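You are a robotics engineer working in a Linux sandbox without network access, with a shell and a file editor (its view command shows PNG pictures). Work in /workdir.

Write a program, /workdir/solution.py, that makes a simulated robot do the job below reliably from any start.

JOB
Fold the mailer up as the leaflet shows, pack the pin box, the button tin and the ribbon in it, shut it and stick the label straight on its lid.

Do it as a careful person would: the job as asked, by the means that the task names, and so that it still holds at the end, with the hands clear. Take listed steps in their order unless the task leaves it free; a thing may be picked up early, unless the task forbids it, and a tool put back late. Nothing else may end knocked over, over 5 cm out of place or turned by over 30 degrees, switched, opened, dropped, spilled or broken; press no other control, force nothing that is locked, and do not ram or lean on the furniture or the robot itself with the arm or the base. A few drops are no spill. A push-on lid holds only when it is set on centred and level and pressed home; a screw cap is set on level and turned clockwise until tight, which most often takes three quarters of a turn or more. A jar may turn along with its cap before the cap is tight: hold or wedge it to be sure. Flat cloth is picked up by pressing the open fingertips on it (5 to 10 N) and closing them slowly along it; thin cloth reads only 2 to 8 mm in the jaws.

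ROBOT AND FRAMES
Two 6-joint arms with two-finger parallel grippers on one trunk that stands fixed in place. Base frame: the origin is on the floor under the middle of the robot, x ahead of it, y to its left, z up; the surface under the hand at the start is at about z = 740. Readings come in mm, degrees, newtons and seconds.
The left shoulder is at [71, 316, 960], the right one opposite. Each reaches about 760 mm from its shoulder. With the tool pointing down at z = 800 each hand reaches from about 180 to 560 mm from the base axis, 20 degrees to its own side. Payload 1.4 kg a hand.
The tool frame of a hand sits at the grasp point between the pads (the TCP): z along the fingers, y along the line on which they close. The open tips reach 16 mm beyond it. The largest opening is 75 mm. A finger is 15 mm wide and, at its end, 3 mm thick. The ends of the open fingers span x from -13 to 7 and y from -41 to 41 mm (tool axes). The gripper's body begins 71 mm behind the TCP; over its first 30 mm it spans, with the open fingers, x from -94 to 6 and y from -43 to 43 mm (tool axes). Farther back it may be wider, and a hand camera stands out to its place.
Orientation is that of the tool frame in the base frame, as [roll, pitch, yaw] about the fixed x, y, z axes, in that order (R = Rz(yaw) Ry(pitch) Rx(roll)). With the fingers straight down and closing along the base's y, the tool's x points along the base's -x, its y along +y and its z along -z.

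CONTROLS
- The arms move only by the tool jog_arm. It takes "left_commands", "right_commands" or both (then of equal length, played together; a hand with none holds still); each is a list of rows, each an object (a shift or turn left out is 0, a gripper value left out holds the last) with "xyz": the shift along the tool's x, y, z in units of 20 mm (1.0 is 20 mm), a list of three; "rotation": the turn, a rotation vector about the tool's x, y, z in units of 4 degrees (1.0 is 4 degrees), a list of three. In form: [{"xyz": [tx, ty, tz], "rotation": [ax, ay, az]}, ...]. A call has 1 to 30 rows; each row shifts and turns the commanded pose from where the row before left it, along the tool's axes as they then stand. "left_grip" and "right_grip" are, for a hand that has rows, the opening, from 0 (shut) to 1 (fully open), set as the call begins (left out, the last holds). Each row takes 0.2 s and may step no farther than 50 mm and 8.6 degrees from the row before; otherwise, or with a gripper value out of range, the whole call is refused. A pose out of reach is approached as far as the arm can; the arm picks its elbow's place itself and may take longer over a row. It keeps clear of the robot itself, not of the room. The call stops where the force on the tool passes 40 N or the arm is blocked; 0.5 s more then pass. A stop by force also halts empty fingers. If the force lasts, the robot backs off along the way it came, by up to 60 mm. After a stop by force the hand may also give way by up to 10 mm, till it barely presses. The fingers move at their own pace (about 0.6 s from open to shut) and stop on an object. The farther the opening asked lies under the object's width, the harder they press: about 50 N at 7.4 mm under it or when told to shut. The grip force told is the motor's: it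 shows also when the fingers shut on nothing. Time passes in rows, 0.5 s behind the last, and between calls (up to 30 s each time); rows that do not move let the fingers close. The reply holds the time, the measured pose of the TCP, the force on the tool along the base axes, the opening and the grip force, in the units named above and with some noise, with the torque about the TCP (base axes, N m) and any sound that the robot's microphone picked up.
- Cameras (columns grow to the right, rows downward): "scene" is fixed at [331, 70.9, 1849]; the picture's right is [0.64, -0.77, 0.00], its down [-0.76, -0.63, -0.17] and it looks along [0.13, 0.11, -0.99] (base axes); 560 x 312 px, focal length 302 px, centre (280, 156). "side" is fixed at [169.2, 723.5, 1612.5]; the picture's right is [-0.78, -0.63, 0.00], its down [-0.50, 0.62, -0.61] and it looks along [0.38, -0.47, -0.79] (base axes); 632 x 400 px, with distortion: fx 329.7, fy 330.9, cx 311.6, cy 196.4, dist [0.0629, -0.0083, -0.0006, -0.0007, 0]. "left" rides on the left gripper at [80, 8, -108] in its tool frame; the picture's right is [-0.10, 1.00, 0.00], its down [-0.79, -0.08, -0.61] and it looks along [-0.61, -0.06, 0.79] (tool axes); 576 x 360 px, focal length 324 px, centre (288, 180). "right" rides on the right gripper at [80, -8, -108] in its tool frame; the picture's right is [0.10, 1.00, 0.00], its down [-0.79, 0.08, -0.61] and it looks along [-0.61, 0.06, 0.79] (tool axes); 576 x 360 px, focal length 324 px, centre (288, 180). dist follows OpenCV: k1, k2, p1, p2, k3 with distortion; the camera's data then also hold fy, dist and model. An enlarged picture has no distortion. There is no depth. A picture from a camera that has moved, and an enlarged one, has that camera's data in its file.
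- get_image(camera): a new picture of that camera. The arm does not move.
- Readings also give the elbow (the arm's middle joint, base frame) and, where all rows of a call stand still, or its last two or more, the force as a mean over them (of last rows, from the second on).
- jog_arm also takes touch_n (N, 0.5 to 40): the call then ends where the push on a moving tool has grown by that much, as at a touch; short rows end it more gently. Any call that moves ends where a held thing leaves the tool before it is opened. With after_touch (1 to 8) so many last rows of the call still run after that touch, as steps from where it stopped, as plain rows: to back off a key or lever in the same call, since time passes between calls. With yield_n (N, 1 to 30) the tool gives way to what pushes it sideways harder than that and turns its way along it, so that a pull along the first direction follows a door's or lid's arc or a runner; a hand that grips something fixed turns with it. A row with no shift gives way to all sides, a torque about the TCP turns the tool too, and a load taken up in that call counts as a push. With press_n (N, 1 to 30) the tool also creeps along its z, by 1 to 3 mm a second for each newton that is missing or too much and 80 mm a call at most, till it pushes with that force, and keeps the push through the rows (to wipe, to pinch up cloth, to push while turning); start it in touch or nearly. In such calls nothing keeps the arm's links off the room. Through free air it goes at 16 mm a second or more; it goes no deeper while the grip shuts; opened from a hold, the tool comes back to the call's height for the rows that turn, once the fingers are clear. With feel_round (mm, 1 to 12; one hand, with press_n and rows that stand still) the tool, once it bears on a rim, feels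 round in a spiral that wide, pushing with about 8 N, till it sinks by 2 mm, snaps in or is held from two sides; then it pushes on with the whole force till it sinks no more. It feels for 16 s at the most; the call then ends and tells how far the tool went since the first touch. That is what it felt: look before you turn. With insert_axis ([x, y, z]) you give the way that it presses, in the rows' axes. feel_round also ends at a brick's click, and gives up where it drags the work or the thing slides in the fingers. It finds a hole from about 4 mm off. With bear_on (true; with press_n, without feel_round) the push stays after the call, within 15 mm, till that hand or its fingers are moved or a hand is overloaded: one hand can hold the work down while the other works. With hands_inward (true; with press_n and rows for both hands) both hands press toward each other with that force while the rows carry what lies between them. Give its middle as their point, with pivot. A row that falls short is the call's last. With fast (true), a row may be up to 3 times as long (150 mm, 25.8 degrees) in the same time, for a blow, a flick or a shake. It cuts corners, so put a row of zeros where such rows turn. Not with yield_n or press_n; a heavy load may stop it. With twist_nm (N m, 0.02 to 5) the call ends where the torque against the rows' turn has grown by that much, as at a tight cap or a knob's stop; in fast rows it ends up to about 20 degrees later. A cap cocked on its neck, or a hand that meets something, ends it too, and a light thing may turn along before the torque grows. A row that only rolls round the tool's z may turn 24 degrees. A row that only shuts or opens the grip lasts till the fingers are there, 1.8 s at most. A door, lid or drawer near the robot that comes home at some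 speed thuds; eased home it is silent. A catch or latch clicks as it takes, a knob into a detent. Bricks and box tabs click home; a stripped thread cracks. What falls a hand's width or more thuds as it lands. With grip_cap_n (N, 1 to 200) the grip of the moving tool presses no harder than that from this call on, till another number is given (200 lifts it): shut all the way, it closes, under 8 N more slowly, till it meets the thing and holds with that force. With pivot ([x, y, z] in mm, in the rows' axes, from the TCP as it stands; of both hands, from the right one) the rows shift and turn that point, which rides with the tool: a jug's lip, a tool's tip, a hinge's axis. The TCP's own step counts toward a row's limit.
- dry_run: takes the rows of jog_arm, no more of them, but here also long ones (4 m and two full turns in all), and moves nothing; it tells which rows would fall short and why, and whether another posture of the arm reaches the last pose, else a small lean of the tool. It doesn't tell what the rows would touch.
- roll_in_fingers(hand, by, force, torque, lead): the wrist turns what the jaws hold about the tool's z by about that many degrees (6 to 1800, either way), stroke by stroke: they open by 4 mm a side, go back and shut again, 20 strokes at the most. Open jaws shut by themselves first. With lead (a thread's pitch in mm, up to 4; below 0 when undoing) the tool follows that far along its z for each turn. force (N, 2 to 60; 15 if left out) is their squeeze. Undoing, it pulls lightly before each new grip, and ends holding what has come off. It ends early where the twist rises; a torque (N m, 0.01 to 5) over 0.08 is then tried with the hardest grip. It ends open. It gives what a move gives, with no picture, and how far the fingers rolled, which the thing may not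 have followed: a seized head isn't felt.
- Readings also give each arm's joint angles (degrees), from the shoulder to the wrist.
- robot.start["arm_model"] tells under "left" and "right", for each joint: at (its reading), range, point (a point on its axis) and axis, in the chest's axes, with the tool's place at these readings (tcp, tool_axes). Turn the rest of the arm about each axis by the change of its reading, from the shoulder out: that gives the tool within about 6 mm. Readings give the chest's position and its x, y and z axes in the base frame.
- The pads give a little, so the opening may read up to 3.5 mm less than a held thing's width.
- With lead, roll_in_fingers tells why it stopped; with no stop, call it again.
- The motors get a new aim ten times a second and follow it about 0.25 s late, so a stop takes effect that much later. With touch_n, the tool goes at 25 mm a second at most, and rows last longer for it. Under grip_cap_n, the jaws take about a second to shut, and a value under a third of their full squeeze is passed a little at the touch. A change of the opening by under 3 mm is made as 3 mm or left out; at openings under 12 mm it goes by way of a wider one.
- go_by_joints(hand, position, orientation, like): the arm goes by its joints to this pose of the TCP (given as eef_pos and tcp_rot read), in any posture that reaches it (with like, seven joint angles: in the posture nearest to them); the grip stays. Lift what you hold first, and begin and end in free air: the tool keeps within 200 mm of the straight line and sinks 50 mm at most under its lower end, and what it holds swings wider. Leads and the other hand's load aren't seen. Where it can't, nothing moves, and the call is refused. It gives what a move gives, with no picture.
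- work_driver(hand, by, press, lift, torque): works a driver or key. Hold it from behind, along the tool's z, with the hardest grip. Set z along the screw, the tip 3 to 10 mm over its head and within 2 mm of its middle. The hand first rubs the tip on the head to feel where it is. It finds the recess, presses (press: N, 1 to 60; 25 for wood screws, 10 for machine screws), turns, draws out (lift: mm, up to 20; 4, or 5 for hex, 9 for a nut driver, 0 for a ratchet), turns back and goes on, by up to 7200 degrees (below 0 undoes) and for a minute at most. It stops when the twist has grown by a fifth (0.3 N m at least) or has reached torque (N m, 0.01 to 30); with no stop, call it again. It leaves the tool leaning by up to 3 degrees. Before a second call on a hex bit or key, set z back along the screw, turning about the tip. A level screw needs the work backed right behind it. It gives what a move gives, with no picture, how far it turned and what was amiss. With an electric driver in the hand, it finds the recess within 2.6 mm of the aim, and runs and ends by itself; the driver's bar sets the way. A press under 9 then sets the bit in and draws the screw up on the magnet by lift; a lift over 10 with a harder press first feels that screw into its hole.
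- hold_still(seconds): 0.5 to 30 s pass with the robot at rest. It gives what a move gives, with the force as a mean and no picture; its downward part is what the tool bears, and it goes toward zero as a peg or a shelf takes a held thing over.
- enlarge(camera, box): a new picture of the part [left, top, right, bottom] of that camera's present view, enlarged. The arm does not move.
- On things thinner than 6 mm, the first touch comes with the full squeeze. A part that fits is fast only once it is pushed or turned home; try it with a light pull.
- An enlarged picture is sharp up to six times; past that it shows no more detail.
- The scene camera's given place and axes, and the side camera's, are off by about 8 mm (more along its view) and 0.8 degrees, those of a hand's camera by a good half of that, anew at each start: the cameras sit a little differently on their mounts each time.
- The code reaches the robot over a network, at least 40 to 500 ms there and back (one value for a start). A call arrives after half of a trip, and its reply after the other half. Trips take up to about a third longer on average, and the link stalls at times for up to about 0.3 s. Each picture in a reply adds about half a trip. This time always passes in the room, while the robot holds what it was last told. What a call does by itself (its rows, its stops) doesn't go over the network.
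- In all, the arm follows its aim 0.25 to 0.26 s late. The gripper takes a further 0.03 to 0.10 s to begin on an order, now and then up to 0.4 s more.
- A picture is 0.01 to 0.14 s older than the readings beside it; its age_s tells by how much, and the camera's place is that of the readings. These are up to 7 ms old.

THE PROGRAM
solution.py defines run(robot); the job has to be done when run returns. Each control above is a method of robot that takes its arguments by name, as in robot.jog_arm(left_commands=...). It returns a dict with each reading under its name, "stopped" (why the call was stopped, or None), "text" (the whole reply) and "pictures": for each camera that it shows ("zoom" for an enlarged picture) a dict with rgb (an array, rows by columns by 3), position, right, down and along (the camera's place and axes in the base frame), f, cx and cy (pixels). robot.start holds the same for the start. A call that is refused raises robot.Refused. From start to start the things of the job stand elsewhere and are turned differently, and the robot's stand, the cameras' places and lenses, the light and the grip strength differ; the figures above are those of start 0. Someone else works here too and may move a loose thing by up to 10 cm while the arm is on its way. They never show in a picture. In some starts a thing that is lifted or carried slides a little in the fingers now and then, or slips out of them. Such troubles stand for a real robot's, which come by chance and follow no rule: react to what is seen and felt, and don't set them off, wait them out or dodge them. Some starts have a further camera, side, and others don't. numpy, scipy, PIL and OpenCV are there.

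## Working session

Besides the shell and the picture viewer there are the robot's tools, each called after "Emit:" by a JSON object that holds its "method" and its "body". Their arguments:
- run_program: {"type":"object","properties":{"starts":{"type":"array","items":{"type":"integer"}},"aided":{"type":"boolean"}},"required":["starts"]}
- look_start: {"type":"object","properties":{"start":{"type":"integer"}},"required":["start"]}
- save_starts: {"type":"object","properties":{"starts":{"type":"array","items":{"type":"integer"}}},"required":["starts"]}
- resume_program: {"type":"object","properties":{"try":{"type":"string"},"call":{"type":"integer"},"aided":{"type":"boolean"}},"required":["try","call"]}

Start 0 reads:
time: 0.0
left_eef_pos: [227.7, 608.8, 958.4]
left_tcp_rot: [179.3, -0.1, -179.9]
left_force: [0.4, -0.6, 0.1]
left_moment: [0.04, 0.0, 0.04]
left_width: 75.0
left_grip_force: 0.0
left_joint angles: [-55.3, 22.2, 0.0, 82.9, 74.3, 90.5, -55.2]
left_elbow: [128.1, 398.0, 1204.1]
right_eef_pos: [272.6, -21.5, 956.5]
right_tcp_rot: [-179.9, 0.3, -179.6]
right_force: [-0.3, 0.4, 0.8]
right_moment: [0.01, 0.0, 0.02]
right_width: 75.0
right_grip_force: 0.1
right_joint angles: [47.5, 23.7, 0.0, 81.2, 75.0, 90.3, 47.2]
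right_elbow: [145.1, -207.0, 1201.8]
chest position: [0.0, 0.0, 960.0]
chest axes: [[1.0, 0.0003, 0.0], [-0.0003, 1.0, 0.0], [0.0, 0.0, 1.0]]
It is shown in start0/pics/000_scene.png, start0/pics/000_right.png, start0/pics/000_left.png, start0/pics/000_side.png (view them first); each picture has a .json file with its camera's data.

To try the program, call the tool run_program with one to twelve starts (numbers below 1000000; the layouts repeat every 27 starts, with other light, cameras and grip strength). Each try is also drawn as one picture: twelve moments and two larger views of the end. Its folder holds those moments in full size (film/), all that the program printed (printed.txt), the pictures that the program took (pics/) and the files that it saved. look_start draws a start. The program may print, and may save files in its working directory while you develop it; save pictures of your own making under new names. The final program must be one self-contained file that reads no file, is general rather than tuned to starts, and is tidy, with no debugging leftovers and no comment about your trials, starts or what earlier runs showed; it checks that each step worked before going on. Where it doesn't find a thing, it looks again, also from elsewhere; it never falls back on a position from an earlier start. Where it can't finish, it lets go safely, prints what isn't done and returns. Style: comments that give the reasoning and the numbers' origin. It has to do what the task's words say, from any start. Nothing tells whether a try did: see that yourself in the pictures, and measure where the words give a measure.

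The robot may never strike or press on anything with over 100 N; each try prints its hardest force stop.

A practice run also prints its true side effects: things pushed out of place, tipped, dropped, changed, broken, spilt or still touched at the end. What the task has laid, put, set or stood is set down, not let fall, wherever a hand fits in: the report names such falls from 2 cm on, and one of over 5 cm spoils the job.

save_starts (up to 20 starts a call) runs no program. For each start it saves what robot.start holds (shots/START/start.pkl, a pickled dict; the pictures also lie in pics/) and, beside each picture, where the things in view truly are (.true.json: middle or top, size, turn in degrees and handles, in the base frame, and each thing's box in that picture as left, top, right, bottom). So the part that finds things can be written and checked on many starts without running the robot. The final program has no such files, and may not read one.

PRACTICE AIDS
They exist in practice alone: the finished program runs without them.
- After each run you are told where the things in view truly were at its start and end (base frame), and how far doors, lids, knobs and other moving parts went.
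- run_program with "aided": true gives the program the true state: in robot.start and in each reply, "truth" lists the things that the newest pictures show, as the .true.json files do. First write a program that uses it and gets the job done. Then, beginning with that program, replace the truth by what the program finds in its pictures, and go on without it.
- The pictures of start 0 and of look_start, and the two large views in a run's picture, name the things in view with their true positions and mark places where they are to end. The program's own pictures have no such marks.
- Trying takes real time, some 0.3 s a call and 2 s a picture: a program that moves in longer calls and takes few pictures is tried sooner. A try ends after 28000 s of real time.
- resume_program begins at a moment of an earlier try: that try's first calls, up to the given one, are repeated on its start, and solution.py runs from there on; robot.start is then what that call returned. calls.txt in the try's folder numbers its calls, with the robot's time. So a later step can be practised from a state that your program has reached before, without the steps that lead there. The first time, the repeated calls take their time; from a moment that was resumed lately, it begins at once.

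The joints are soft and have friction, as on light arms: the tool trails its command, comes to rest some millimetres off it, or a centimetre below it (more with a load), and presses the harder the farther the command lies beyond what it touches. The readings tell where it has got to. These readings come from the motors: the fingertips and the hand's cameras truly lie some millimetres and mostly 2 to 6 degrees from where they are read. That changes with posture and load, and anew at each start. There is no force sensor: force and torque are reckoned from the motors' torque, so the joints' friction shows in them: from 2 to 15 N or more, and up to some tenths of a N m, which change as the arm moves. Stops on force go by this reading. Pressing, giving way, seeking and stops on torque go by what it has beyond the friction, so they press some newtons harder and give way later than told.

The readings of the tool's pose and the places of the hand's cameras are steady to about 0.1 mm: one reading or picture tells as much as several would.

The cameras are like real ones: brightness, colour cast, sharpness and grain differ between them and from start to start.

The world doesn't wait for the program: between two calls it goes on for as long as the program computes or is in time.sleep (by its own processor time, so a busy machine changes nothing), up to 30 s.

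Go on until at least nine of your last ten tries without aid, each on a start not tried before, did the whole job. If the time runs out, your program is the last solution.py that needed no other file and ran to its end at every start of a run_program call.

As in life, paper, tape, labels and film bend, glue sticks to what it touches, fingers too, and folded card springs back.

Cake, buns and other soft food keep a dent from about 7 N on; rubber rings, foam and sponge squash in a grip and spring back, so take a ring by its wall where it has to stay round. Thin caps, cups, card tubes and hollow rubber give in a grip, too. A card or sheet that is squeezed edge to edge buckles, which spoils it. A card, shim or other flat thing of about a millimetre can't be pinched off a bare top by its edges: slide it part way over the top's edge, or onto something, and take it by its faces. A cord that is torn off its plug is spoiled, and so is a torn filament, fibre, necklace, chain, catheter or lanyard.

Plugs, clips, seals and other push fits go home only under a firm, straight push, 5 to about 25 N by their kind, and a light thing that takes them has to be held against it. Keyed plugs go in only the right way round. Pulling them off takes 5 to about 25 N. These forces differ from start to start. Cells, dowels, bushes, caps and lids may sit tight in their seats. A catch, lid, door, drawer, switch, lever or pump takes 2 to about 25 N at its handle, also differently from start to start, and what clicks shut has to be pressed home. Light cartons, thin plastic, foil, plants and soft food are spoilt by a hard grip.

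```bash
cd /workdir; ls -laR . | head -50; cat start0/pics/*.json; nproc; free -g; python3 -V
```

```text
.:
total 16
drwxr-xr-x  4 agent agent 4096 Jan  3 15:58 .
drwxr-xr-x 22 root  root  4096 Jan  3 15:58 ..
drwxr-xr-x  2 agent agent 4096 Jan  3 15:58 pics
drwxr-xr-x  3 agent agent 4096 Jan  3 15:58 start0

./pics:
total 8
drwxr-xr-x 2 agent agent 4096 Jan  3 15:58 .
drwxr-xr-x 4 agent agent 4096 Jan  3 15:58 ..

./start0:
total 12
drwxr-xr-x 3 agent agent 4096 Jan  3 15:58 .
drwxr-xr-x 4 agent agent 4096 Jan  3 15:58 ..
drwxr-xr-x 2 agent agent 4096 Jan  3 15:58 pics

./start0/pics:
total 1304
drwxr-xr-x 2 agent agent   4096 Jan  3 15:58 .
drwxr-xr-x 3 agent agent   4096 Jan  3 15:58 ..
-rw-r--r-- 1 agent agent    195 Jan  1  1970 000_left.json
-rw-r--r-- 1 agent agent 304377 Jan  1  1970 000_left.png
-rw-r--r-- 1 agent agent    194 Jan  1  1970 000_right.json
-rw-r--r-- 1 agent agent 313630 Jan  1  1970 000_right.png
-rw-r--r-- 1 agent agent    192 Jan  1  1970 000_scene.json
-rw-r--r-- 1 agent agent 313178 Jan  1  1970 000_scene.png
-rw-r--r-- 1 agent agent    277 Jan  1  1970 000_side.json
-rw-r--r-- 1 agent agent 369670 Jan  1  1970 000_side.png
{"position": [148.3, 614.3, 1066.5], "right": [0.096, 0.9953, 0.0133], "down": [0.7876, -0.0841, 0.6105], "along": [0.6087, -0.0481, -0.792], "f": 323.9, "cx": 288.0, "cy": 180.0, "age_s": 0.032}{"position": [193.1, -29.7, 1064.3], "right": [-0.103, 0.9947, -0.0021], "down": [0.7827, 0.0823, 0.617], "along": [0.6138, 0.0619, -0.787], "f": 323.9, "cx": 288.0, "cy": 180.0, "age_s": 0.046}{"position": [331.0, 70.9, 1849.0], "right": [0.643, -0.7659, 0.0], "down": [-0.7552, -0.634, -0.1665], "along": [0.1275, 0.1071, -0.986], "f": 302.0, "cx": 280.0, "cy": 156.0, "age_s": 0.087}{"position": [169.2, 723.5, 1612.5], "right": [-0.7797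, -0.6262, 0.0], "down": [-0.4975, 0.6194, -0.6073], "along": [0.3803, -0.4735, -0.7944], "f": 329.7, "cx": 311.6, "cy": 196.4, "fy": 330.9, "dist": [0.0629, -0.0083, -0.0006, -0.0007, 0], "model": "radial", "age_s": 0.061}2
               total        used        free      shared  buff/cache   available
Mem:               3           0           3           0           0           3
Swap:              0           0           0
Python 3.13.15
```

View /workdir/start0/pics/000_scene.png

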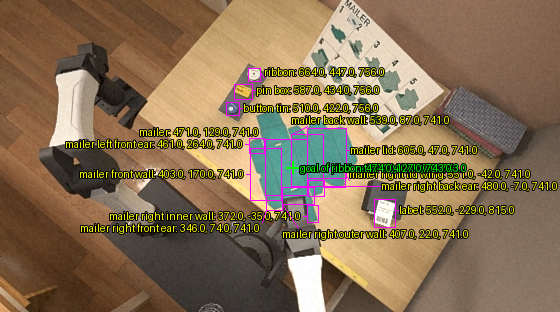

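View /workdir/start0/pics/000_side.png

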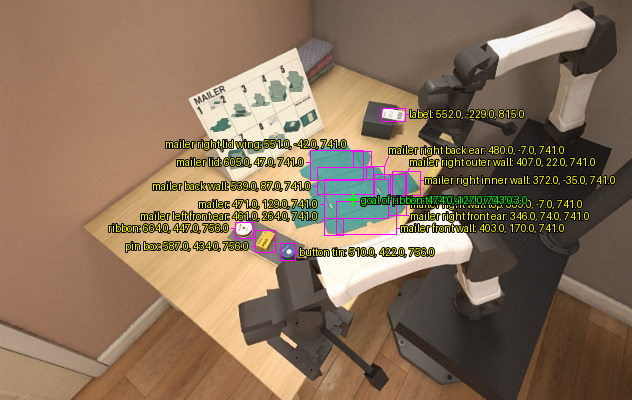

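View /workdir/start0/pics/000_right.png

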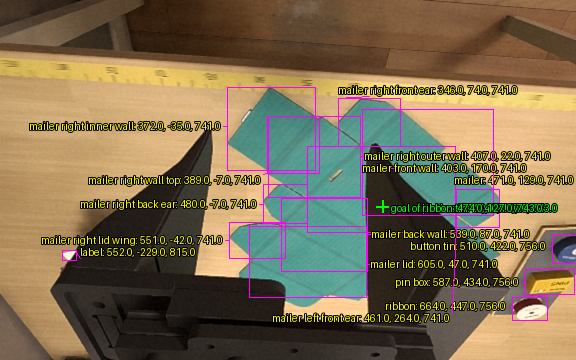

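View /workdir/start0/pics/000_left.png

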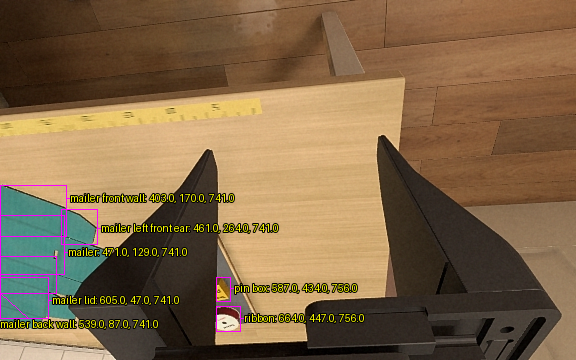

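Emit:
{"method": "save_starts", "body": {"starts": [0,1,2,3,4,5,6,7,8,9,10,11,12,13,14,15,16,17,18,19]}}

```text
shots/0: start.pkl, pics/000_scene.true.json, pics/000_right.true.json, pics/000_left.true.json, pics/000_side.true.json
shots/1: start.pkl, pics/000_scene.true.json, pics/000_right.true.json, pics/000_left.true.json, pics/000_side.true.json
shots/2: start.pkl, pics/000_scene.true.json, pics/000_right.true.json, pics/000_left.true.json, pics/000_side.true.json
shots/3: start.pkl, pics/000_scene.true.json, pics/000_right.true.json, pics/000_left.true.json, pics/000_side.true.json
shots/4: start.pkl, pics/000_scene.true.json, pics/000_right.true.json, pics/000_left.true.json, pics/000_side.true.json
shots/5: start.pkl, pics/000_scene.true.json, pics/000_right.true.json, pics/000_left.true.json, pics/000_side.true.json
shots/6: start.pkl, pics/000_scene.true.json, pics/000_right.true.json, pics/000_left.true.json, pics/000_side.true.json
shots/7: start.pkl, pics/000_scene.true.json, pics/000_right.true.json, pics/000_left.true.json, pics/000_side.true.json
shots/8: start.pkl, pics/000_scene.true.json, pics/000_right.true.json, pics/000_left.true.json, pics/000_side.true.json
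shots/9: start.pkl, pics/000_scene.true.json, pics/000_right.true.json, pics/000_left.true.json, pics/000_side.true.json
shots/10: start.pkl, pics/000_scene.true.json, pics/000_right.true.json, pics/000_left.true.json, pics/000_side.true.json
shots/11: start.pkl, pics/000_scene.true.json, pics/000_right.true.json, pics/000_left.true.json, pics/000_side.true.json
shots/12: start.pkl, pics/000_scene.true.json, pics/000_right.true.json, pics/000_left.true.json, pics/000_side.true.json
shots/13: start.pkl, pics/000_scene.true.json, pics/000_right.true.json, pics/000_left.true.json, pics/000_side.true.json
shots/14: start.pkl, pics/000_scene.true.json, pics/000_right.true.json, pics/000_left.true.json, pics/000_side.true.json
shots/15: start.pkl, pics/000_scene.true.json, pics/000_right.true.json, pics/000_left.true.json, pics/000_side.true.json
shots/16: start.pkl, pics/000_scene.true.json, pics/000_right.true.json, pics/000_left.true.json, pics/000_side.true.json
shots/17: start.pkl, pics/000_scene.true.json, pics/000_right.true.json, pics/000_left.true.json, pics/000_side.true.json
shots/18: start.pkl, pics/000_scene.true.json, pics/000_right.true.json, pics/000_left.true.json, pics/000_side.true.json
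shots/19: start.pkl, pics/000_scene.true.json, pics/000_right.true.json, pics/000_left.true.json, pics/000_side.true.json
```

```bash
cd /workdir; ls -R shots | head -40; cat shots/0/*.true.json shots/0/pics/*scene*.true.json | head -c 12000
```

```text
shots:
0
1
10
11
12
13
14
15
16
17
18
19
2
3
4
5
6
7
8
9

shots/0:
pics
start.pkl

shots/0/pics:
000_left.json
000_left.png
000_left.true.json
000_right.json
000_right.png
000_right.true.json
000_scene.json
000_scene.png
000_scene.true.json
000_side.json
000_side.png
000_side.true.json

{"time_s": 0.0, "things": [{"name": "mailer", "centre": [471.0, 129.0, 741.0], "size": [186.0, 98.0, 3.0], "yaw": -121.0, "tilt": 0, "foot_top_z": [740.0, 743.0], "box": [265, 139, 307, 195]}, {"name": "pin box", "centre": [587.0, 434.0, 756.0], "size": [56.0, 36.0, 16.0], "yaw": -75.0, "tilt": 0, "foot_top_z": [748.0, 764.0], "box": [234, 84, 252, 99]}, {"name": "mailer inside", "top": [474.0, 127.0, 743.0], "size": [142.0, 71.0], "yaw": -121.0}, {"name": "button tin", "centre": [510.0, 422.0, 756.0], "size": [45.0, 45.0, 16.0], "yaw": -93.0, "tilt": 0, "foot_top_z": [748.0, 764.0], "box": [226, 102, 239, 115]}, {"name": "ribbon", "centre": [664.0, 447.0, 756.0], "size": [48.0, 48.0, 16.0], "yaw": -61.0, "tilt": 0, "foot_top_z": [748.0, 764.0], "box": [248, 68, 260, 81]}, {"name": "label", "centre": [552.0, -229.0, 815.0], "size": [55.0, 80.0, 0.0], "yaw": -67.0, "tilt": 0, "foot_top_z": [815.0, 816.0], "box": [374, 199, 395, 227]}, {"name": "mailer right inner wall", "centre": [372.0, -35.0, 741.0], "handles": [[360.0, -54.0, 741.0]], "moves": "turns", "axis": [-0.86, 0.52, 0.0], "pivot": [387.0, -9.0, 741.0], "now": -0.0, "shut_open": [90.0, 0.0], "box": [307, 205, 318, 222]}, {"name": "mailer right wall top", "centre": [389.0, -7.0,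 741.0], "moves": "turns", "axis": [-0.86, 0.52, 0.0], "pivot": [391.0, -3.0, 741.0], "now": -0.0, "shut_open": [90.0, 0.0]}, {"name": "mailer right front ear", "centre": [346.0, 74.0, 741.0], "handles": [[342.0, 58.0, 741.0]], "moves": "turns", "axis": [-0.86, 0.52, 0.0], "pivot": [356.0, 93.0, 741.0], "now": -0.0, "shut_open": [90.0, 0.0], "box": [266, 195, 282, 210]}, {"name": "mailer right outer wall", "centre": [407.0, 22.0, 741.0], "moves": "turns", "axis": [-0.86, 0.52, 0.0], "pivot": [422.0, 49.0, 741.0], "now": -0.0, "shut_open": [90.0, 0.0], "box": [282, 187, 314, 204]}, {"name": "mailer right back ear", "centre": [480.0, -7.0, 741.0], "handles": [[469.0, -18.0, 741.0]], "moves": "turns", "axis": [-0.86, 0.52, 0.0], "pivot": [493.0, 10.0, 741.0], "now": 0.0, "shut_open": [90.0, 0.0], "box": [308, 180, 324, 196]}, {"name": "mailer front wall", "centre": [403.0, 170.0, 741.0], "moves": "turns", "axis": [0.52, 0.86, 0.0], "pivot": [429.0, 154.0, 741.0], "now": 0.0, "shut_open": [90.0, 0.0], "box": [250, 148, 281, 200]}, {"name": "mailer right lid wing", "centre": [551.0, -42.0, 741.0], "handles": [[548.0, -65.0, 741.0]], "moves": "turns", "axis": [-0.86, 0.52, 0.0], "pivot": [562.0, -22.0, 741.0], "now": 0.0, "shut_open": [90.0, 0.0], "box": [323, 170, 345, 187]}, {"name": "mailer back wall", "centre": [539.0, 87.0, 741.0], "moves": "turns", "axis": [-0.52, -0.86, 0.0], "pivot": [513.0, 103.0, 741.0], "now": -0.0, "shut_open": [90.0, 0.0], "box": [291, 134, 323, 186]}, {"name": "mailer lid", "centre": [605.0, 47.0, 741.0], "moves": "turns", "axis": [-0.52, -0.86, 0.0], "pivot": [565.0, 72.0, 741.0], "now": -0.0, "shut_open": [90.0, 0.0], "box": [307, 128, 346, 178]}, {"name": "mailer left front ear", "centre": [461.0, 264.0, 741.0], "handles": [[473.0, 276.0, 741.0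]], "moves": "turns", "axis": [0.86, -0.52, 0.0], "pivot": [448.0, 247.0, 741.0], "now": -0.0, "shut_open": [90.0, 0.0], "box": [249, 138, 264, 153]}]}cat: 'shots/0/*.true.json': No such file or directory
```

```bash
cd /workdir; cat > show_true.py <<'E'
import json,sys,glob
s=sys.argv[1]
seen={}
for f in glob.glob(f'shots/{s}/pics/*.true.json'):
    for t in json.load(open(f))['things']:
        t.pop('box',None); seen[t['name']]=t
for k in sorted(seen): print(json.dumps(seen[k]))
E
python3 show_true.py 0; python3 - <<'E'
import pickle,pprint
d=pickle.load(open('/workdir/shots/0/start.pkl','rb'))
for k,v in d.items():
    if k=='pictures': print({c:list(p.keys()) for c,p in v.items()})
    else: print(k, pprint.pformat(v,width=200))
E
python3 - <<'E'
from PIL import Image
ims=[Image.open(f'/workdir/shots/{i}/pics/000_scene.png') for i in range(20)]
W=Image.new('RGB',(560*3,312*4))
for i in range(12): W.paste(ims[i],(560*(i%3),312*(i//3)))
W.save('/workdir/m1.png')
print([im.size for im in ims])
E
```

```text
{"name": "button tin", "centre": [510.0, 422.0, 756.0], "size": [45.0, 45.0, 16.0], "yaw": -93.0, "tilt": 0, "foot_top_z": [748.0, 764.0]}
{"name": "label", "centre": [552.0, -229.0, 815.0], "size": [55.0, 80.0, 0.0], "yaw": -67.0, "tilt": 0, "foot_top_z": [815.0, 816.0]}
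{"name": "mailer", "centre": [471.0, 129.0, 741.0], "size": [186.0, 98.0, 3.0], "yaw": -121.0, "tilt": 0, "foot_top_z": [740.0, 743.0]}
{"name": "mailer back wall", "centre": [539.0, 87.0, 741.0], "moves": "turns", "axis": [-0.52, -0.86, 0.0], "pivot": [513.0, 103.0, 741.0], "now": -0.0, "shut_open": [90.0, 0.0]}
{"name": "mailer front wall", "centre": [403.0, 170.0, 741.0], "moves": "turns", "axis": [0.52, 0.86, 0.0], "pivot": [429.0, 154.0, 741.0], "now": 0.0, "shut_open": [90.0, 0.0]}
{"name": "mailer inside", "top": [474.0, 127.0, 743.0], "size": [142.0, 71.0], "yaw": -121.0}
{"name": "mailer left front ear", "centre": [461.0, 264.0, 741.0], "handles": [[473.0, 276.0, 741.0]], "moves": "turns", "axis": [0.86, -0.52, 0.0], "pivot": [448.0, 247.0, 741.0], "now": -0.0, "shut_open": [90.0, 0.0]}
{"name": "mailer lid", "centre": [605.0, 47.0, 741.0], "moves": "turns", "axis": [-0.52, -0.86, 0.0], "pivot": [565.0, 72.0, 741.0], "now": -0.0, "shut_open": [90.0, 0.0]}
{"name": "mailer right back ear", "centre": [480.0, -7.0, 741.0], "handles": [[469.0, -18.0, 741.0]], "moves": "turns", "axis": [-0.86, 0.52, 0.0], "pivot": [493.0, 10.0, 741.0], "now": 0.0, "shut_open": [90.0, 0.0]}
{"name": "mailer right front ear", "centre": [346.0, 74.0, 741.0], "handles": [[342.0, 58.0, 741.0]], "moves": "turns", "axis": [-0.86, 0.52, 0.0], "pivot": [356.0, 93.0, 741.0], "now": -0.0, "shut_open": [90.0, 0.0]}
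{"name": "mailer right inner wall", "centre": [372.0, -35.0, 741.0], "handles": [[360.0, -54.0, 741.0]], "moves": "turns", "axis": [-0.86, 0.52, 0.0], "pivot": [387.0, -9.0, 741.0], "now": -0.0, "shut_open": [90.0, 0.0]}
{"name": "mailer right lid wing", "centre": [551.0, -42.0, 741.0], "handles": [[548.0, -65.0, 741.0]], "moves": "turns", "axis": [-0.86, 0.52, 0.0], "pivot": [562.0, -22.0, 741.0], "now": 0.0, "shut_open": [90.0, 0.0]}
{"name": "mailer right outer wall", "centre": [407.0, 22.0, 741.0], "moves": "turns", "axis": [-0.86, 0.52, 0.0], "pivot": [422.0, 49.0, 741.0], "now": -0.0, "shut_open": [90.0, 0.0]}
{"name": "mailer right wall top", "centre": [389.0, -7.0, 741.0], "moves": "turns", "axis": [-0.86, 0.52, 0.0], "pivot": [391.0, -3.0, 741.0], "now": -0.0, "shut_open": [90.0, 0.0]}
{"name": "pin box", "centre": [587.0, 434.0, 756.0], "size": [56.0, 36.0, 16.0], "yaw": -75.0, "tilt": 0, "foot_top_z": [748.0, 764.0]}
{"name": "ribbon", "centre": [664.0, 447.0, 756.0], "size": [48.0, 48.0, 16.0], "yaw": -61.0, "tilt": 0, "foot_top_z": [748.0, 764.0]}
stopped None
text ('time: 0.0\n'
 'left_eef_pos: [227.7, 608.8, 958.4]\n'
 'left_tcp_rot: [179.3, -0.1, -179.9]\n'
 'left_force: [0.4, -0.6, 0.1]\n'
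 'left_moment: [0.04, 0.0, 0.04]\n'
 'left_width: 75.0\n'
 'left_grip_force: 0.0\n'
 'left_joint angles: [-55.3, 22.2, 0.0, 82.9, 74.3, 90.5, -55.2]\n'
 'left_elbow: [128.1, 398.0, 1204.1]\n'
 'right_eef_pos: [272.6, -21.5, 956.5]\n'
 'right_tcp_rot: [-179.9, 0.3, -179.6]\n'
 'right_force: [-0.3, 0.4, 0.8]\n'
 'right_moment: [0.01, 0.0, 0.02]\n'
 'right_width: 75.0\n'
 'right_grip_force: 0.1\n'
 'right_joint angles: [47.5, 23.7, 0.0, 81.2, 75.0, 90.3, 47.2]\n'
 'right_elbow: [145.1, -207.0, 1201.8]\n'
 'chest position: [0.0, 0.0, 960.0]\n'
 'chest axes: [[1.0, 0.0003, 0.0], [-0.0003, 1.0, 0.0], [0.0, 0.0, 1.0]]')
time 0.0
left_eef_pos [227.7, 608.8, 958.4]
left_tcp_rot [179.3, -0.1, -179.9]
left_force [0.4, -0.6, 0.1]
left_moment [0.04, 0.0, 0.04]
left_width 75.0
left_grip_force 0.0
left_joint angles [-55.3, 22.2, 0.0, 82.9, 74.3, 90.5, -55.2]
left_elbow [128.1, 398.0, 1204.1]
right_eef_pos [272.6, -21.5, 956.5]
right_tcp_rot [-179.9, 0.3, -179.6]
right_force [-0.3, 0.4, 0.8]
right_moment [0.01, 0.0, 0.02]
right_width 75.0
right_grip_force 0.1
right_joint angles [47.5, 23.7, 0.0, 81.2, 75.0, 90.3, 47.2]
right_elbow [145.1, -207.0, 1201.8]
chest position [0.0, 0.0, 960.0]
chest axes [[1.0, 0.0003, 0.0], [-0.0003, 1.0, 0.0], [0.0, 0.0, 1.0]]
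{'scene': ['position', 'right', 'down', 'along', 'f', 'cx', 'cy', 'age_s', 'rgb'], 'right': ['position', 'right', 'down', 'along', 'f', 'cx', 'cy', 'age_s', 'rgb'], 'left': ['position', 'right', 'down', 'along', 'f', 'cx', 'cy', 'age_s', 'rgb'], 'side': ['position', 'right', 'down', 'along', 'f', 'cx', 'cy', 'fy', 'dist', 'model', 'age_s', 'rgb']}
arm_model {'left': {'at': [-55.3, 22.18, 0.0, 82.93, 74.3, 90.48, -55.2],
          'axis': [[0.0, 0.0, -1.0], [-0.8222, 0.5692, 0.0], [0.0, 0.0, 0.0], [-0.8222, 0.5692, 0.0], [-0.8222, 0.5692, 0.0], [0.5692, 0.8221, 0.0101], [0.0011, -0.013, 0.9999]],
          'point': [[60.0, 300.0, -40.9], [71.4, 316.4, 0.0], [71.4, 316.4, 0.0], [128.1, 398.4, 244.5], [271.7, 605.7, 238.5], [294.6, 638.8, 164.9], [272.1, 606.8, 129.2]],
          'range': [[-148.0, 173.0], [-88.0, 118.0], [0.0, 0.0], [2.0, 175.0], [-88.0, 88.0], [2.0, 178.0], [-118.0, 118.0]],
          'slides': [False, False, False, False, False, False, False],
          'tcp': [227.9, 608.4, -1.8],
          'tool_axes': [[-1.0, -0.0018, 0.0011], [-0.0018, 0.9999, 0.013], [-0.0011, 0.013, -0.9999]]},
 'right': {'at': [47.52, 23.67, 0.0, 81.17, 75.02, 90.32, 47.17],
           'axis': [[0.0, 0.0, 1.0], [-0.7375, 0.6754, 0.0], [0.0, 0.0, 0.0], [-0.7375, 0.6754, 0.0], [-0.7375, 0.6754, 0.0], [-0.6754, -0.7375, -0.0023], [0.0056, -0.002, -1.0]],
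           'point': [[60.0, -300.0, -40.9], [73.5, -285.2, 0.0], [73.5, -285.2, 0.0], [145.1, -207.1, 241.8], [315.4, -21.1, 237.0], [342.2, 8.2, 163.1], [315.7, -21.0, 127.7]],
           'range': [[-148.0, 173.0], [-88.0, 118.0], [0.0, 0.0], [2.0, 175.0], [-88.0, 88.0], [2.0, 178.0], [-118.0, 118.0]],
           'slides': [False, False, False, False, False, False, False],
           'tcp': [272.5, -21.6, -3.5],
           'tool_axes': [[-1.0, -0.0061, -0.0056], [-0.0061, 1.0, -0.002], [0.0056, -0.002, -1.0]]}}
[(560, 312), (560, 312), (560, 312), (560, 312), (560, 312), (560, 312), (560, 312), (560, 312), (560, 312), (560, 312), (560, 312), (560, 312), (560, 312), (560, 312), (560, 312), (560, 312), (560, 312), (560, 312), (560, 312), (560, 312)]
```

View /workdir/m1.png

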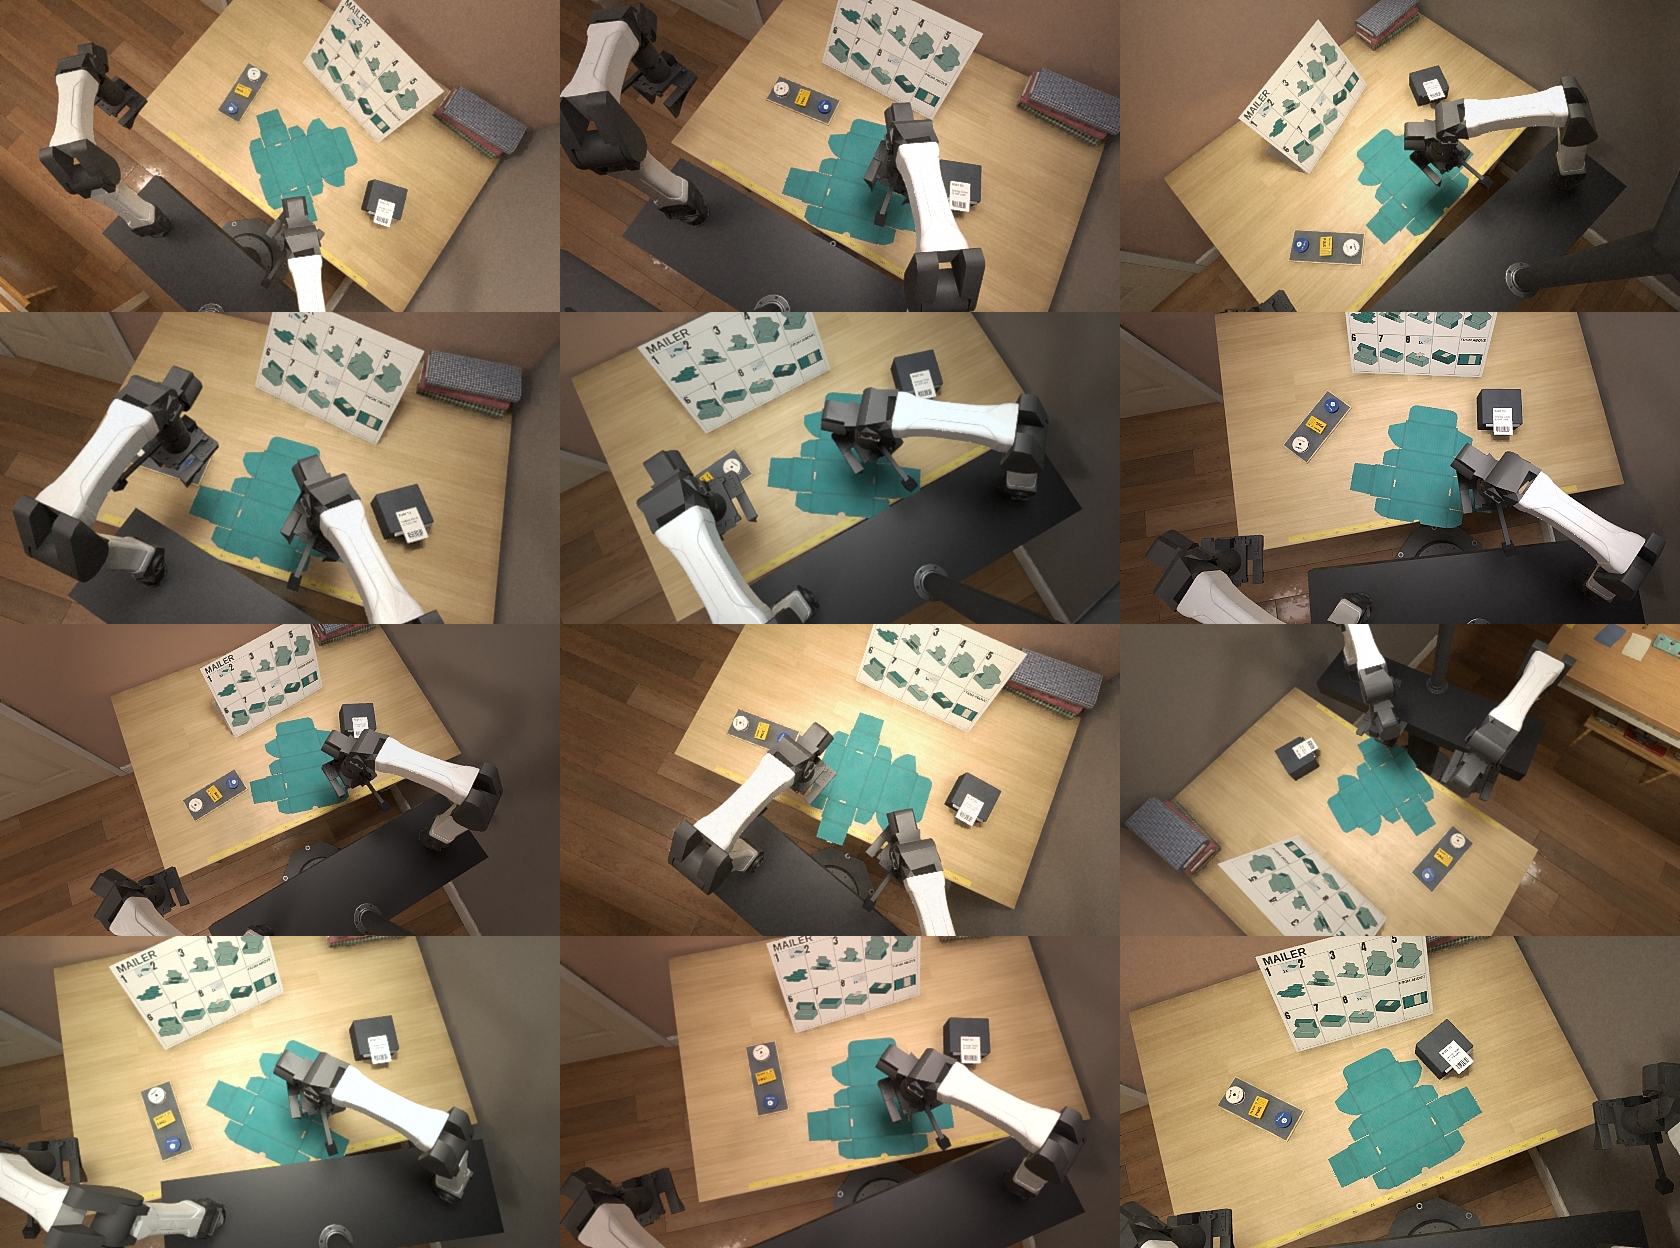

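Emit:
{"method": "save_starts", "body": {"starts": [20,21,22,23,24,25,26]}}

```text
shots/20: start.pkl, pics/000_scene.true.json, pics/000_right.true.json, pics/000_left.true.json, pics/000_side.true.json
shots/21: start.pkl, pics/000_scene.true.json, pics/000_right.true.json, pics/000_left.true.json, pics/000_side.true.json
shots/22: start.pkl, pics/000_scene.true.json, pics/000_right.true.json, pics/000_left.true.json, pics/000_side.true.json
shots/23: start.pkl, pics/000_scene.true.json, pics/000_right.true.json, pics/000_left.true.json, pics/000_side.true.json
shots/24: start.pkl, pics/000_scene.true.json, pics/000_right.true.json, pics/000_left.true.json, pics/000_side.true.json
shots/25: start.pkl, pics/000_scene.true.json, pics/000_right.true.json, pics/000_left.true.json, pics/000_side.true.json
shots/26: start.pkl, pics/000_scene.true.json, pics/000_right.true.json, pics/000_left.true.json, pics/000_side.true.json
```

```bash
cd /workdir; cat > stats.py <<'E'
import json,sys,glob,pickle
for s in range(27):
    seen={}
    for f in glob.glob(f'shots/{s}/pics/*.true.json'):
        for t in json.load(open(f))['things']:
            t.pop('box',None); seen[t['name']]=t
    d=pickle.load(open(f'shots/{s}/start.pkl','rb'))
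    o=f'{s:2d} '
    for k in ['mailer','label','pin box','button tin','ribbon']:
        t=seen.get(k)
        o+= f"| {k[:3]} {[int(v) for v in t['centre']]} {int(t['yaw'])} "+(str([int(v) for v in t['size']]) if k in('mailer',) else '') if t else '| none '
    print(o, 'side' in d['pictures'], d['chest position'])
    #print('     ',[ (seen[k]['size']) for k in ['label','pin box','button tin','ribbon'] if k in seen], d['left_eef_pos'],d['right_eef_pos'])
E
python3 stats.py; for i in 0 1 2 3 4 5 6 7 8 9 10 11 12; do python3 show_true.py $i | grep -E '"(label|pin box|button tin|ribbon)"' | python3 -c "
import sys,json
print([json.loads(l)['size'] for l in sys.stdin])"; done; for i in $(seq 0 26); do python3 show_true.py $i; done | python3 -c "
import sys,json,collections
print(collections.Counter(json.loads(l)['name'] for l in sys.stdin))"
cat > solution.py <<'E'
import numpy as np
from PIL import Image
def run(robot):
    for k,(cam,box) in enumerate([('side',[185,40,335,175]),('side',[190,70,260,130]),('side',[240,45,320,110]),('side',[205,110,285,180]),('side',[260,90,335,160]),('scene',[240,100,365,230]),('side',[345,90,420,145]),('side',[225,210,310,275])]):
        r=robot.enlarge(camera=cam,box=box)
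        print(r['text'][:300])
        print(r['pictures']['zoom']['rgb'].shape)
E
```

```text
 0 | mai [471, 129, 741] -121 [186, 98, 3]| lab [552, -229, 815] -67 | pin [587, 434, 756] -75 | but [510, 422, 756] -93 | rib [664, 447, 756] -61  True [0.0, 0.0, 960.0]
 1 | mai [318, -38, 741] -77 [186, 98, 3]| lab [453, -290, 815] -70 | pin [526, 271, 756] 11 | but [533, 193, 756] -7 | rib [519, 349, 756] 25  True [0.1, 0.0, 960.0]
 2 | mai [342, -5, 741] -86 [186, 98, 3]| lab [576, -270, 815] -113 | pin [394, 351, 756] 142 | but [448, 407, 756] 124 | rib [339, 294, 756] 156  True [-0.0, -0.1, 960.0]
 3 | mai [325, 150, 741] -77 [186, 98, 3]| lab [489, -176, 815] -44 | pin [336, 497, 756] 18 | but [352, 421, 756] 0 | rib [320, 574, 756] 32  True [-0.2, -0.1, 960.2]
 4 | mai [299, 51, 741] -123 [186, 98, 3]| lab [416, -267, 815] -106 | pin [469, 397, 756] -167 | but [459, 474, 756] 175 | rib [479, 320, 756] -153  True [-0.2, 0.0, 960.0]
 5 | mai [362, 95, 741] -105 [186, 98, 3]| lab [527, -161, 815] -96 | pin [592, 403, 756] 53 | but [649, 350, 756] 35 | rib [535, 456, 756] 67  True [0.1, -0.1, 960.2]
 6 | mai [434, -84, 741] -106 [186, 98, 3]| lab [505, -343, 815] -116 | pin [555, 250, 756] 10 | but [561, 172, 756] -8 | rib [549, 328, 756] 24  True [-0.2, -0.0, 960.0]
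 7 | mai [436, 233, 741] -160 [186, 98, 3]| lab [568, -115, 815] -82 | pin [369, 557, 756] 24 | but [392, 482, 756] 6 | rib [345, 631, 756] 38  True [0.0, 0.0, 960.2]
 8 | mai [356, 19, 741] -120 [186, 98, 3]| lab [413, -328, 815] -117 | pin [529, 301, 756] 80 | but [604, 280, 756] 62 | rib [454, 323, 756] 94  True [-0.0, 0.1, 960.0]
 9 | mai [290, 108, 741] -122 [186, 98, 3]| lab [457, -217, 815] -89 | pin [339, 439, 756] -70 | but [263, 421, 756] -88 | rib [415, 458, 756] -56  True [-0.0, -0.0, 960.0]
10 | mai [348, -54, 741] -107 [186, 98, 3]| lab [434, -371, 815] -114 | pin [601, 220, 756] -94 | but [524, 233, 756] -112 | rib [678, 207, 756] -80  True [0.0, 0.1, 959.9]
11 | mai [420, 94, 741] -68 [186, 98, 3]| lab [607, -64, 815] -55 | pin [541, 493, 756] -27 | but [499, 427, 756] -45 | rib [583, 558, 756] -13  True [-0.2, 0.1, 960.3]
12 | mai [306, -122, 741] -88 [186, 98, 3]| lab [393, -500, 815] -84 | pin [607, 114, 756] -78 | but [529, 106, 756] -96 | rib [684, 121, 756] -64  True [-0.1, -0.1, 960.1]
13 | mai [365, -22, 741] -98 [186, 98, 3]| lab [535, -346, 815] -75 | pin [522, 275, 756] -178 | but [528, 353, 756] 164 | rib [517, 197, 756] -164  True [0.1, 0.1, 960.1]
14 | mai [390, 88, 741] -99 [186, 98, 3]| lab [628, -244, 815] -65 | pin [473, 448, 756] -130 | but [419, 504, 756] -148 | rib [527, 391, 756] -116  True [-0.0, -0.1, 959.9]
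15 | mai [471, 67, 741] -111 [186, 98, 3]| lab [668, -270, 815] -75 | pin [381, 319, 756] 67 | but [449, 281, 756] 49 | rib [313, 357, 756] 81  True [-0.0, -0.2, 960.1]
16 | mai [300, 124, 741] -87 [186, 98, 3]| lab [448, -204, 815] -91 | pin [498, 427, 756] 108 | but [574, 443, 756] 90 | rib [422, 410, 756] 122  True [0.0, -0.1, 960.1]
17 | mai [478, -97, 741] -44 [186, 98, 3]| lab [577, -338, 815] -120 | pin [571, 300, 756] 54 | but [629, 248, 756] 36 | rib [513, 352, 756] 68  True [0.1, 0.0, 960.0]
18 | mai [432, -18, 741] -117 [186, 98, 3]| lab [479, -276, 815] -94 | pin [456, 371, 756] -31 | but [409, 308, 756] -49 | rib [503, 433, 756] -17  True [-0.0, 0.1, 960.0]
19 | mai [359, 32, 741] -83 [186, 98, 3]| lab [545, -230, 815] -114 | pin [530, 335, 756] -36 | but [478, 277, 756] -54 | rib [582, 393, 756] -22  True [-0.2, 0.0, 960.1]
20 | mai [258, 156, 741] -104 [186, 98, 3]| lab [415, -150, 815] -85 | pin [458, 446, 756] 62 | but [523, 403, 756] 44 | rib [394, 489, 756] 76  True [-0.1, 0.1, 959.8]
21 | mai [339, -6, 741] -98 [186, 98, 3]| lab [474, -345, 815] -128 | pin [589, 304, 756] 171 | but [609, 379, 756] 153 | rib [569, 229, 756] -175  True [-0.1, 0.0, 960.1]
22 | mai [450, -38, 741] -134 [186, 98, 3]| lab [464, -360, 815] -112 | pin [692, 272, 756] -124 | but [632, 323, 756] -142 | rib [751, 222, 756] -110  True [-0.0, 0.0, 960.2]
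23 | mai [416, 38, 741] -100 [186, 98, 3]| lab [557, -227, 815] -108 | pin [428, 415, 756] 110 | but [503, 434, 756] 92 | rib [352, 397, 756] 124  True [-0.1, -0.0, 959.9]
24 | mai [293, 13, 741] -67 [186, 98, 3]| lab [438, -186, 815] -95 | pin [344, 350, 756] -89 | but [267, 356, 756] -107 | rib [422, 344, 756] -75  True [-0.1, 0.0, 960.0]
25 | mai [311, -24, 741] -106 [186, 98, 3]| lab [328, -337, 815] -68 | pin [561, 228, 756] -4 | but [548, 151, 756] -22 | rib [575, 305, 756] 10  True [-0.0, 0.1, 959.9]
26 | mai [271, -105, 741] -96 [186, 98, 3]| lab [378, -409, 815] -104 | pin [510, 151, 756] 166 | but [537, 224, 756] 148 | rib [483, 78, 756] 180  True [-0.0, -0.0, 959.9]
[[45.0, 45.0, 16.0], [55.0, 80.0, 0.0], [56.0, 36.0, 16.0], [48.0, 48.0, 16.0]]
[[45.0, 45.0, 16.0], [55.0, 80.0, 0.0], [56.0, 36.0, 16.0], [48.0, 48.0, 16.0]]
[[45.0, 45.0, 16.0], [55.0, 80.0, 0.0], [56.0, 36.0, 16.0], [48.0, 48.0, 16.0]]
[[45.0, 45.0, 16.0], [55.0, 80.0, 0.0], [56.0, 36.0, 16.0], [48.0, 48.0, 16.0]]
[[45.0, 45.0, 16.0], [55.0, 80.0, 0.0], [56.0, 36.0, 16.0], [48.0, 48.0, 16.0]]
[[45.0, 45.0, 16.0], [55.0, 80.0, 0.0], [56.0, 36.0, 16.0], [48.0, 48.0, 16.0]]
[[45.0, 45.0, 16.0], [55.0, 80.0, 0.0], [56.0, 36.0, 16.0], [48.0, 48.0, 16.0]]
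[[45.0, 45.0, 16.0], [55.0, 80.0, 0.0], [56.0, 36.0, 16.0], [48.0, 48.0, 16.0]]
[[45.0, 45.0, 16.0], [55.0, 80.0, 0.0], [56.0, 36.0, 16.0], [48.0, 48.0, 16.0]]
[[45.0, 45.0, 16.0], [55.0, 80.0, 0.0], [56.0, 36.0, 16.0], [48.0, 48.0, 16.0]]
[[45.0, 45.0, 16.0], [55.0, 80.0, 0.0], [56.0, 36.0, 16.0], [48.0, 48.0, 16.0]]
[[45.0, 45.0, 16.0], [55.0, 80.0, 0.0], [56.0, 36.0, 16.0], [48.0, 48.0, 16.0]]
[[45.0, 45.0, 16.0], [55.0, 80.0, 0.0], [56.0, 36.0, 16.0], [48.0, 48.0, 16.0]]
Counter({'button tin': 27, 'label': 27, 'mailer': 27, 'mailer inside': 27, 'pin box': 27, 'ribbon': 27, 'mailer front wall': 26, 'mailer right outer wall': 26, 'mailer right wall top': 26, 'mailer right front ear': 25, 'mailer right inner wall': 25, 'mailer right back ear': 23, 'mailer back wall': 22, 'mailer left front ear': 21, 'mailer right lid wing': 18, 'mailer lid': 13, 'mailer left outer wall': 12, 'mailer left wall top': 6, 'label feeder': 6, 'mailer left back ear': 5, 'parts board': 5, 'mailer left inner wall': 4, 'mailer tuck flap': 1, 'mailer left lid wing': 1})
```

Emit:
{"method": "run_program", "body": {"starts": [0]}}

```text
start 0: the program ran to its end; ended at 4 s after 8 calls; force stops 0; side effects: none; picture: runs/003_start0/film.png
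truly, at the start (base frame, mm): mailer middle [471.0, 129.0, 741.0], turned -121.0 degrees; pin box middle [587.0, 434.0, 756.0], turned -75.0 degrees; mailer inside top [474.0, 127.0, 743.0], turned -121.0 degrees; button tin middle [510.0, 422.0, 756.0], turned -93.0 degrees; ribbon middle [664.0, 447.0, 756.0], turned -61.0 degrees; label middle [552.0, -229.0, 815.0], turned -67.0 degrees; mailer right inner wall middle [372.0, -35.0, 741.0], turned to -0.0 degrees (shut 90.0, open 0.0); mailer right wall top middle [389.0, -7.0, 741.0], turned to -0.0 degrees (shut 90.0, open 0.0); mailer right front ear middle [346.0, 74.0, 741.0], turned to -0.0 degrees (shut 90.0, open 0.0); mailer right outer wall middle [407.0, 22.0, 741.0], turned to -0.0 degrees (shut 90.0, open 0.0); mailer right back ear middle [480.0, -7.0, 741.0], turned to 0.0 degrees (shut 90.0, open 0.0); mailer front wall middle [403.0, 170.0, 741.0], turned to 0.0 degrees (shut 90.0, open 0.0); mailer right lid wing middle [551.0, -42.0, 741.0], turned to 0.0 degrees (shut 90.0, open 0.0); mailer back wall middle [539.0, 87.0, 741.0], turned to -0.0 degrees (shut 90.0, open 0.0); mailer lid middle [605.0, 47.0, 741.0], turned to -0.0 degrees (shut 90.0, open 0.0); mailer left front ear middle [461.0, 264.0, 741.0], turned to -0.0 degrees (shut 90.0, open 0.0)
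truly, at the end (base frame, mm): mailer middle [471.0, 129.0, 741.0], turned -121.0 degrees; pin box middle [587.0, 434.0, 756.0], turned -75.0 degrees; mailer inside top [474.0, 127.0, 743.0], turned -121.0 degrees; button tin middle [510.0, 422.0, 756.0], turned -93.0 degrees; ribbon middle [664.0, 447.0, 756.0], turned -61.0 degrees; label middle [552.0, -229.0, 815.0], turned -67.0 degrees; mailer right inner wall middle [372.0, -35.0, 741.0], turned to -0.0 degrees (shut 90.0, open 0.0); mailer right wall top middle [389.0, -7.0, 741.0], turned to -0.0 degrees (shut 90.0, open 0.0); mailer right front ear middle [346.0, 74.0, 741.0], turned to -0.0 degrees (shut 90.0, open 0.0); mailer right outer wall middle [407.0, 22.0, 741.0], turned to -0.0 degrees (shut 90.0, open 0.0); mailer right back ear middle [480.0, -7.0, 741.0], turned to 0.0 degrees (shut 90.0, open 0.0); mailer front wall middle [403.0, 170.0, 741.0], turned to 0.0 degrees (shut 90.0, open 0.0); mailer right lid wing middle [551.0, -42.0, 741.0], turned to 0.0 degrees (shut 90.0, open 0.0); mailer back wall middle [539.0, 87.0, 741.0], turned to -0.0 degrees (shut 90.0, open 0.0); mailer lid middle [605.0, 47.0, 741.0], turned to -0.0 degrees (shut 90.0, open 0.0); mailer left front ear middle [461.0, 264.0, 741.0], turned to -0.0 degrees (shut 90.0, open 0.0)
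truly, parts that move: mailer right inner wall turns from 90 (shut) to 0 (open) degrees: -0 at the start, -0 to -0 on the way, -0 at the end; mailer right wall top turns from 90 (shut) to 0 (open) degrees: -0 at the start, -0 to -0 on the way, -0 at the end; mailer right front ear turns from 90 (shut) to 0 (open) degrees: -0 at the start, -0 to -0 on the way, -0 at the end; mailer right outer wall turns from 90 (shut) to 0 (open) degrees: -0 at the start, -0 to -0 on the way, -0 at the end; mailer right back ear turns from 90 (shut) to 0 (open) degrees: 0 at the start, 0 to 0 on the way, 0 at the end; mailer front wall turns from 90 (shut) to 0 (open) degrees: 0 at the start, 0 to 0 on the way, 0 at the end; mailer right lid wing turns from 90 (shut) to 0 (open) degrees: 0 at the start, 0 to 0 on the way, 0 at the end; mailer back wall turns from 90 (shut) to 0 (open) degrees: -0 at the start, -0 to -0 on the way, -0 at the end
2.98 times; it has an f, cx and cy of its own
(396, 632, 3)
6.69 times; it has an f, cx and cy of its own
(396, 632, 3)
6.23 times; it has an f, cx and cy of its own
(396, 632, 3)
5.70 times; it has an f, cx and cy of its own
(396, 632, 3)
5.73 times; it has an f, cx and cy of its own
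(396, 632, 3)
2.40 times; it has an f, cx and cy of its own
(312, 560, 3)
7.26 times; it has an f, cx and cy of its own
(396, 632, 3)
6.13 times; it has an f, cx and cy of its own
(396, 632, 3)
```

```bash
cd /workdir; ls -R runs | head -60; for i in $(seq 0 26); do python3 show_true.py $i; done | grep -E 'feeder|board|tuck|left lid' ; python3 - <<'E'
from PIL import Image
import glob
fs=sorted(glob.glob('/workdir/runs/003_start0/pics/*zoom*.png'))
print(fs)
W=Image.new('RGB',(632*2,396*2))
for i in range(4): W.paste(Image.open(fs[i+1]),(632*(i%2),396*(i//2)))
W.save('/workdir/m1.png')
W=Image.new('RGB',(632*2,396*2))
for i,j in enumerate([0,5,6,7]): W.paste(Image.open(fs[j]),(632*(i%2),396*(i//2)))
W.save('/workdir/m2.png')
E
```

```text
runs:
003_start0

runs/003_start0:
calls.txt
film
film.png
pics
printed.txt
solution.py

runs/003_start0/film:
00_0s.png
01_0s.png
02_0s.png
03_0s.png
04_0s.png
05_0s.png
06_4s.png
07_4s.png
08_4s.png
09_4s.png
10_4s.png
11_4s.png

runs/003_start0/pics:
000_left.json
000_left.png
000_right.json
000_right.png
000_scene.json
000_scene.png
000_side.json
000_side.png
001_zoom.json
001_zoom.png
002_zoom.json
002_zoom.png
003_zoom.json
003_zoom.png
004_zoom.json
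004_zoom.png
005_zoom.json
005_zoom.png
006_zoom.json
006_zoom.png
007_zoom.json
007_zoom.png
008_zoom.json
008_zoom.png
{"name": "parts board", "centre": [541.0, 493.0, 744.0], "size": [100.0, 230.0, 8.0], "yaw": -33.0, "tilt": 0, "foot_top_z": [740.0, 748.0]}
{"name": "label feeder", "centre": [436.0, -496.0, 777.0], "size": [120.0, 118.0, 75.0], "yaw": -84.0, "tilt": 0, "foot_top_z": [740.0, 815.0]}
{"name": "parts board", "centre": [381.0, 319.0, 744.0], "size": [100.0, 230.0, 8.0], "yaw": 61.0, "tilt": 0, "foot_top_z": [740.0, 748.0]}
{"name": "label feeder", "centre": [614.0, -360.0, 777.0], "size": [120.0, 118.0, 75.0], "yaw": -120.0, "tilt": 0, "foot_top_z": [740.0, 815.0]}
{"name": "parts board", "centre": [571.0, 300.0, 744.0], "size": [100.0, 230.0, 8.0], "yaw": 48.0, "tilt": 0, "foot_top_z": [740.0, 748.0]}
{"name": "label feeder", "centre": [458.0, -147.0, 777.0], "size": [120.0, 118.0, 75.0], "yaw": -85.0, "tilt": 0, "foot_top_z": [740.0, 815.0]}
{"name": "mailer tuck flap", "centre": [483.0, 100.0, 741.0], "handles": [[501.0, 95.0, 741.0]], "moves": "turns", "axis": [-0.24, -0.97, 0.0], "pivot": [457.0, 106.0, 741.0], "now": -0.0, "shut_open": [90.0, 0.0]}
{"name": "label feeder", "centre": [598.0, -240.0, 777.0], "size": [120.0, 118.0, 75.0], "yaw": -108.0, "tilt": 0, "foot_top_z": [740.0, 815.0]}
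{"name": "parts board", "centre": [428.0, 415.0, 744.0], "size": [100.0, 230.0, 8.0], "yaw": 104.0, "tilt": 0, "foot_top_z": [740.0, 748.0]}
{"name": "mailer left lid wing", "centre": [398.0, 170.0, 741.0], "handles": [[398.0, 193.0, 741.0]], "moves": "turns", "axis": [0.92, 0.39, 0.0], "pivot": [405.0, 149.0, 741.0], "now": 0.0, "shut_open": [90.0, 0.0]}
{"name": "parts board", "centre": [344.0, 350.0, 744.0], "size": [100.0, 230.0, 8.0], "yaw": -95.0, "tilt": 0, "foot_top_z": [740.0, 748.0]}
{"name": "label feeder", "centre": [368.0, -321.0, 777.0], "size": [120.0, 118.0, 75.0], "yaw": -68.0, "tilt": 0, "foot_top_z": [740.0, 815.0]}
{"name": "label feeder", "centre": [420.0, -419.0, 777.0], "size": [120.0, 118.0, 75.0], "yaw": -104.0, "tilt": 0, "foot_top_z": [740.0, 815.0]}
['/workdir/runs/003_start0/pics/001_zoom.png', '/workdir/runs/003_start0/pics/002_zoom.png', '/workdir/runs/003_start0/pics/003_zoom.png', '/workdir/runs/003_start0/pics/004_zoom.png', '/workdir/runs/003_start0/pics/005_zoom.png', '/workdir/runs/003_start0/pics/006_zoom.png', '/workdir/runs/003_start0/pics/007_zoom.png', '/workdir/runs/003_start0/pics/008_zoom.png']
```

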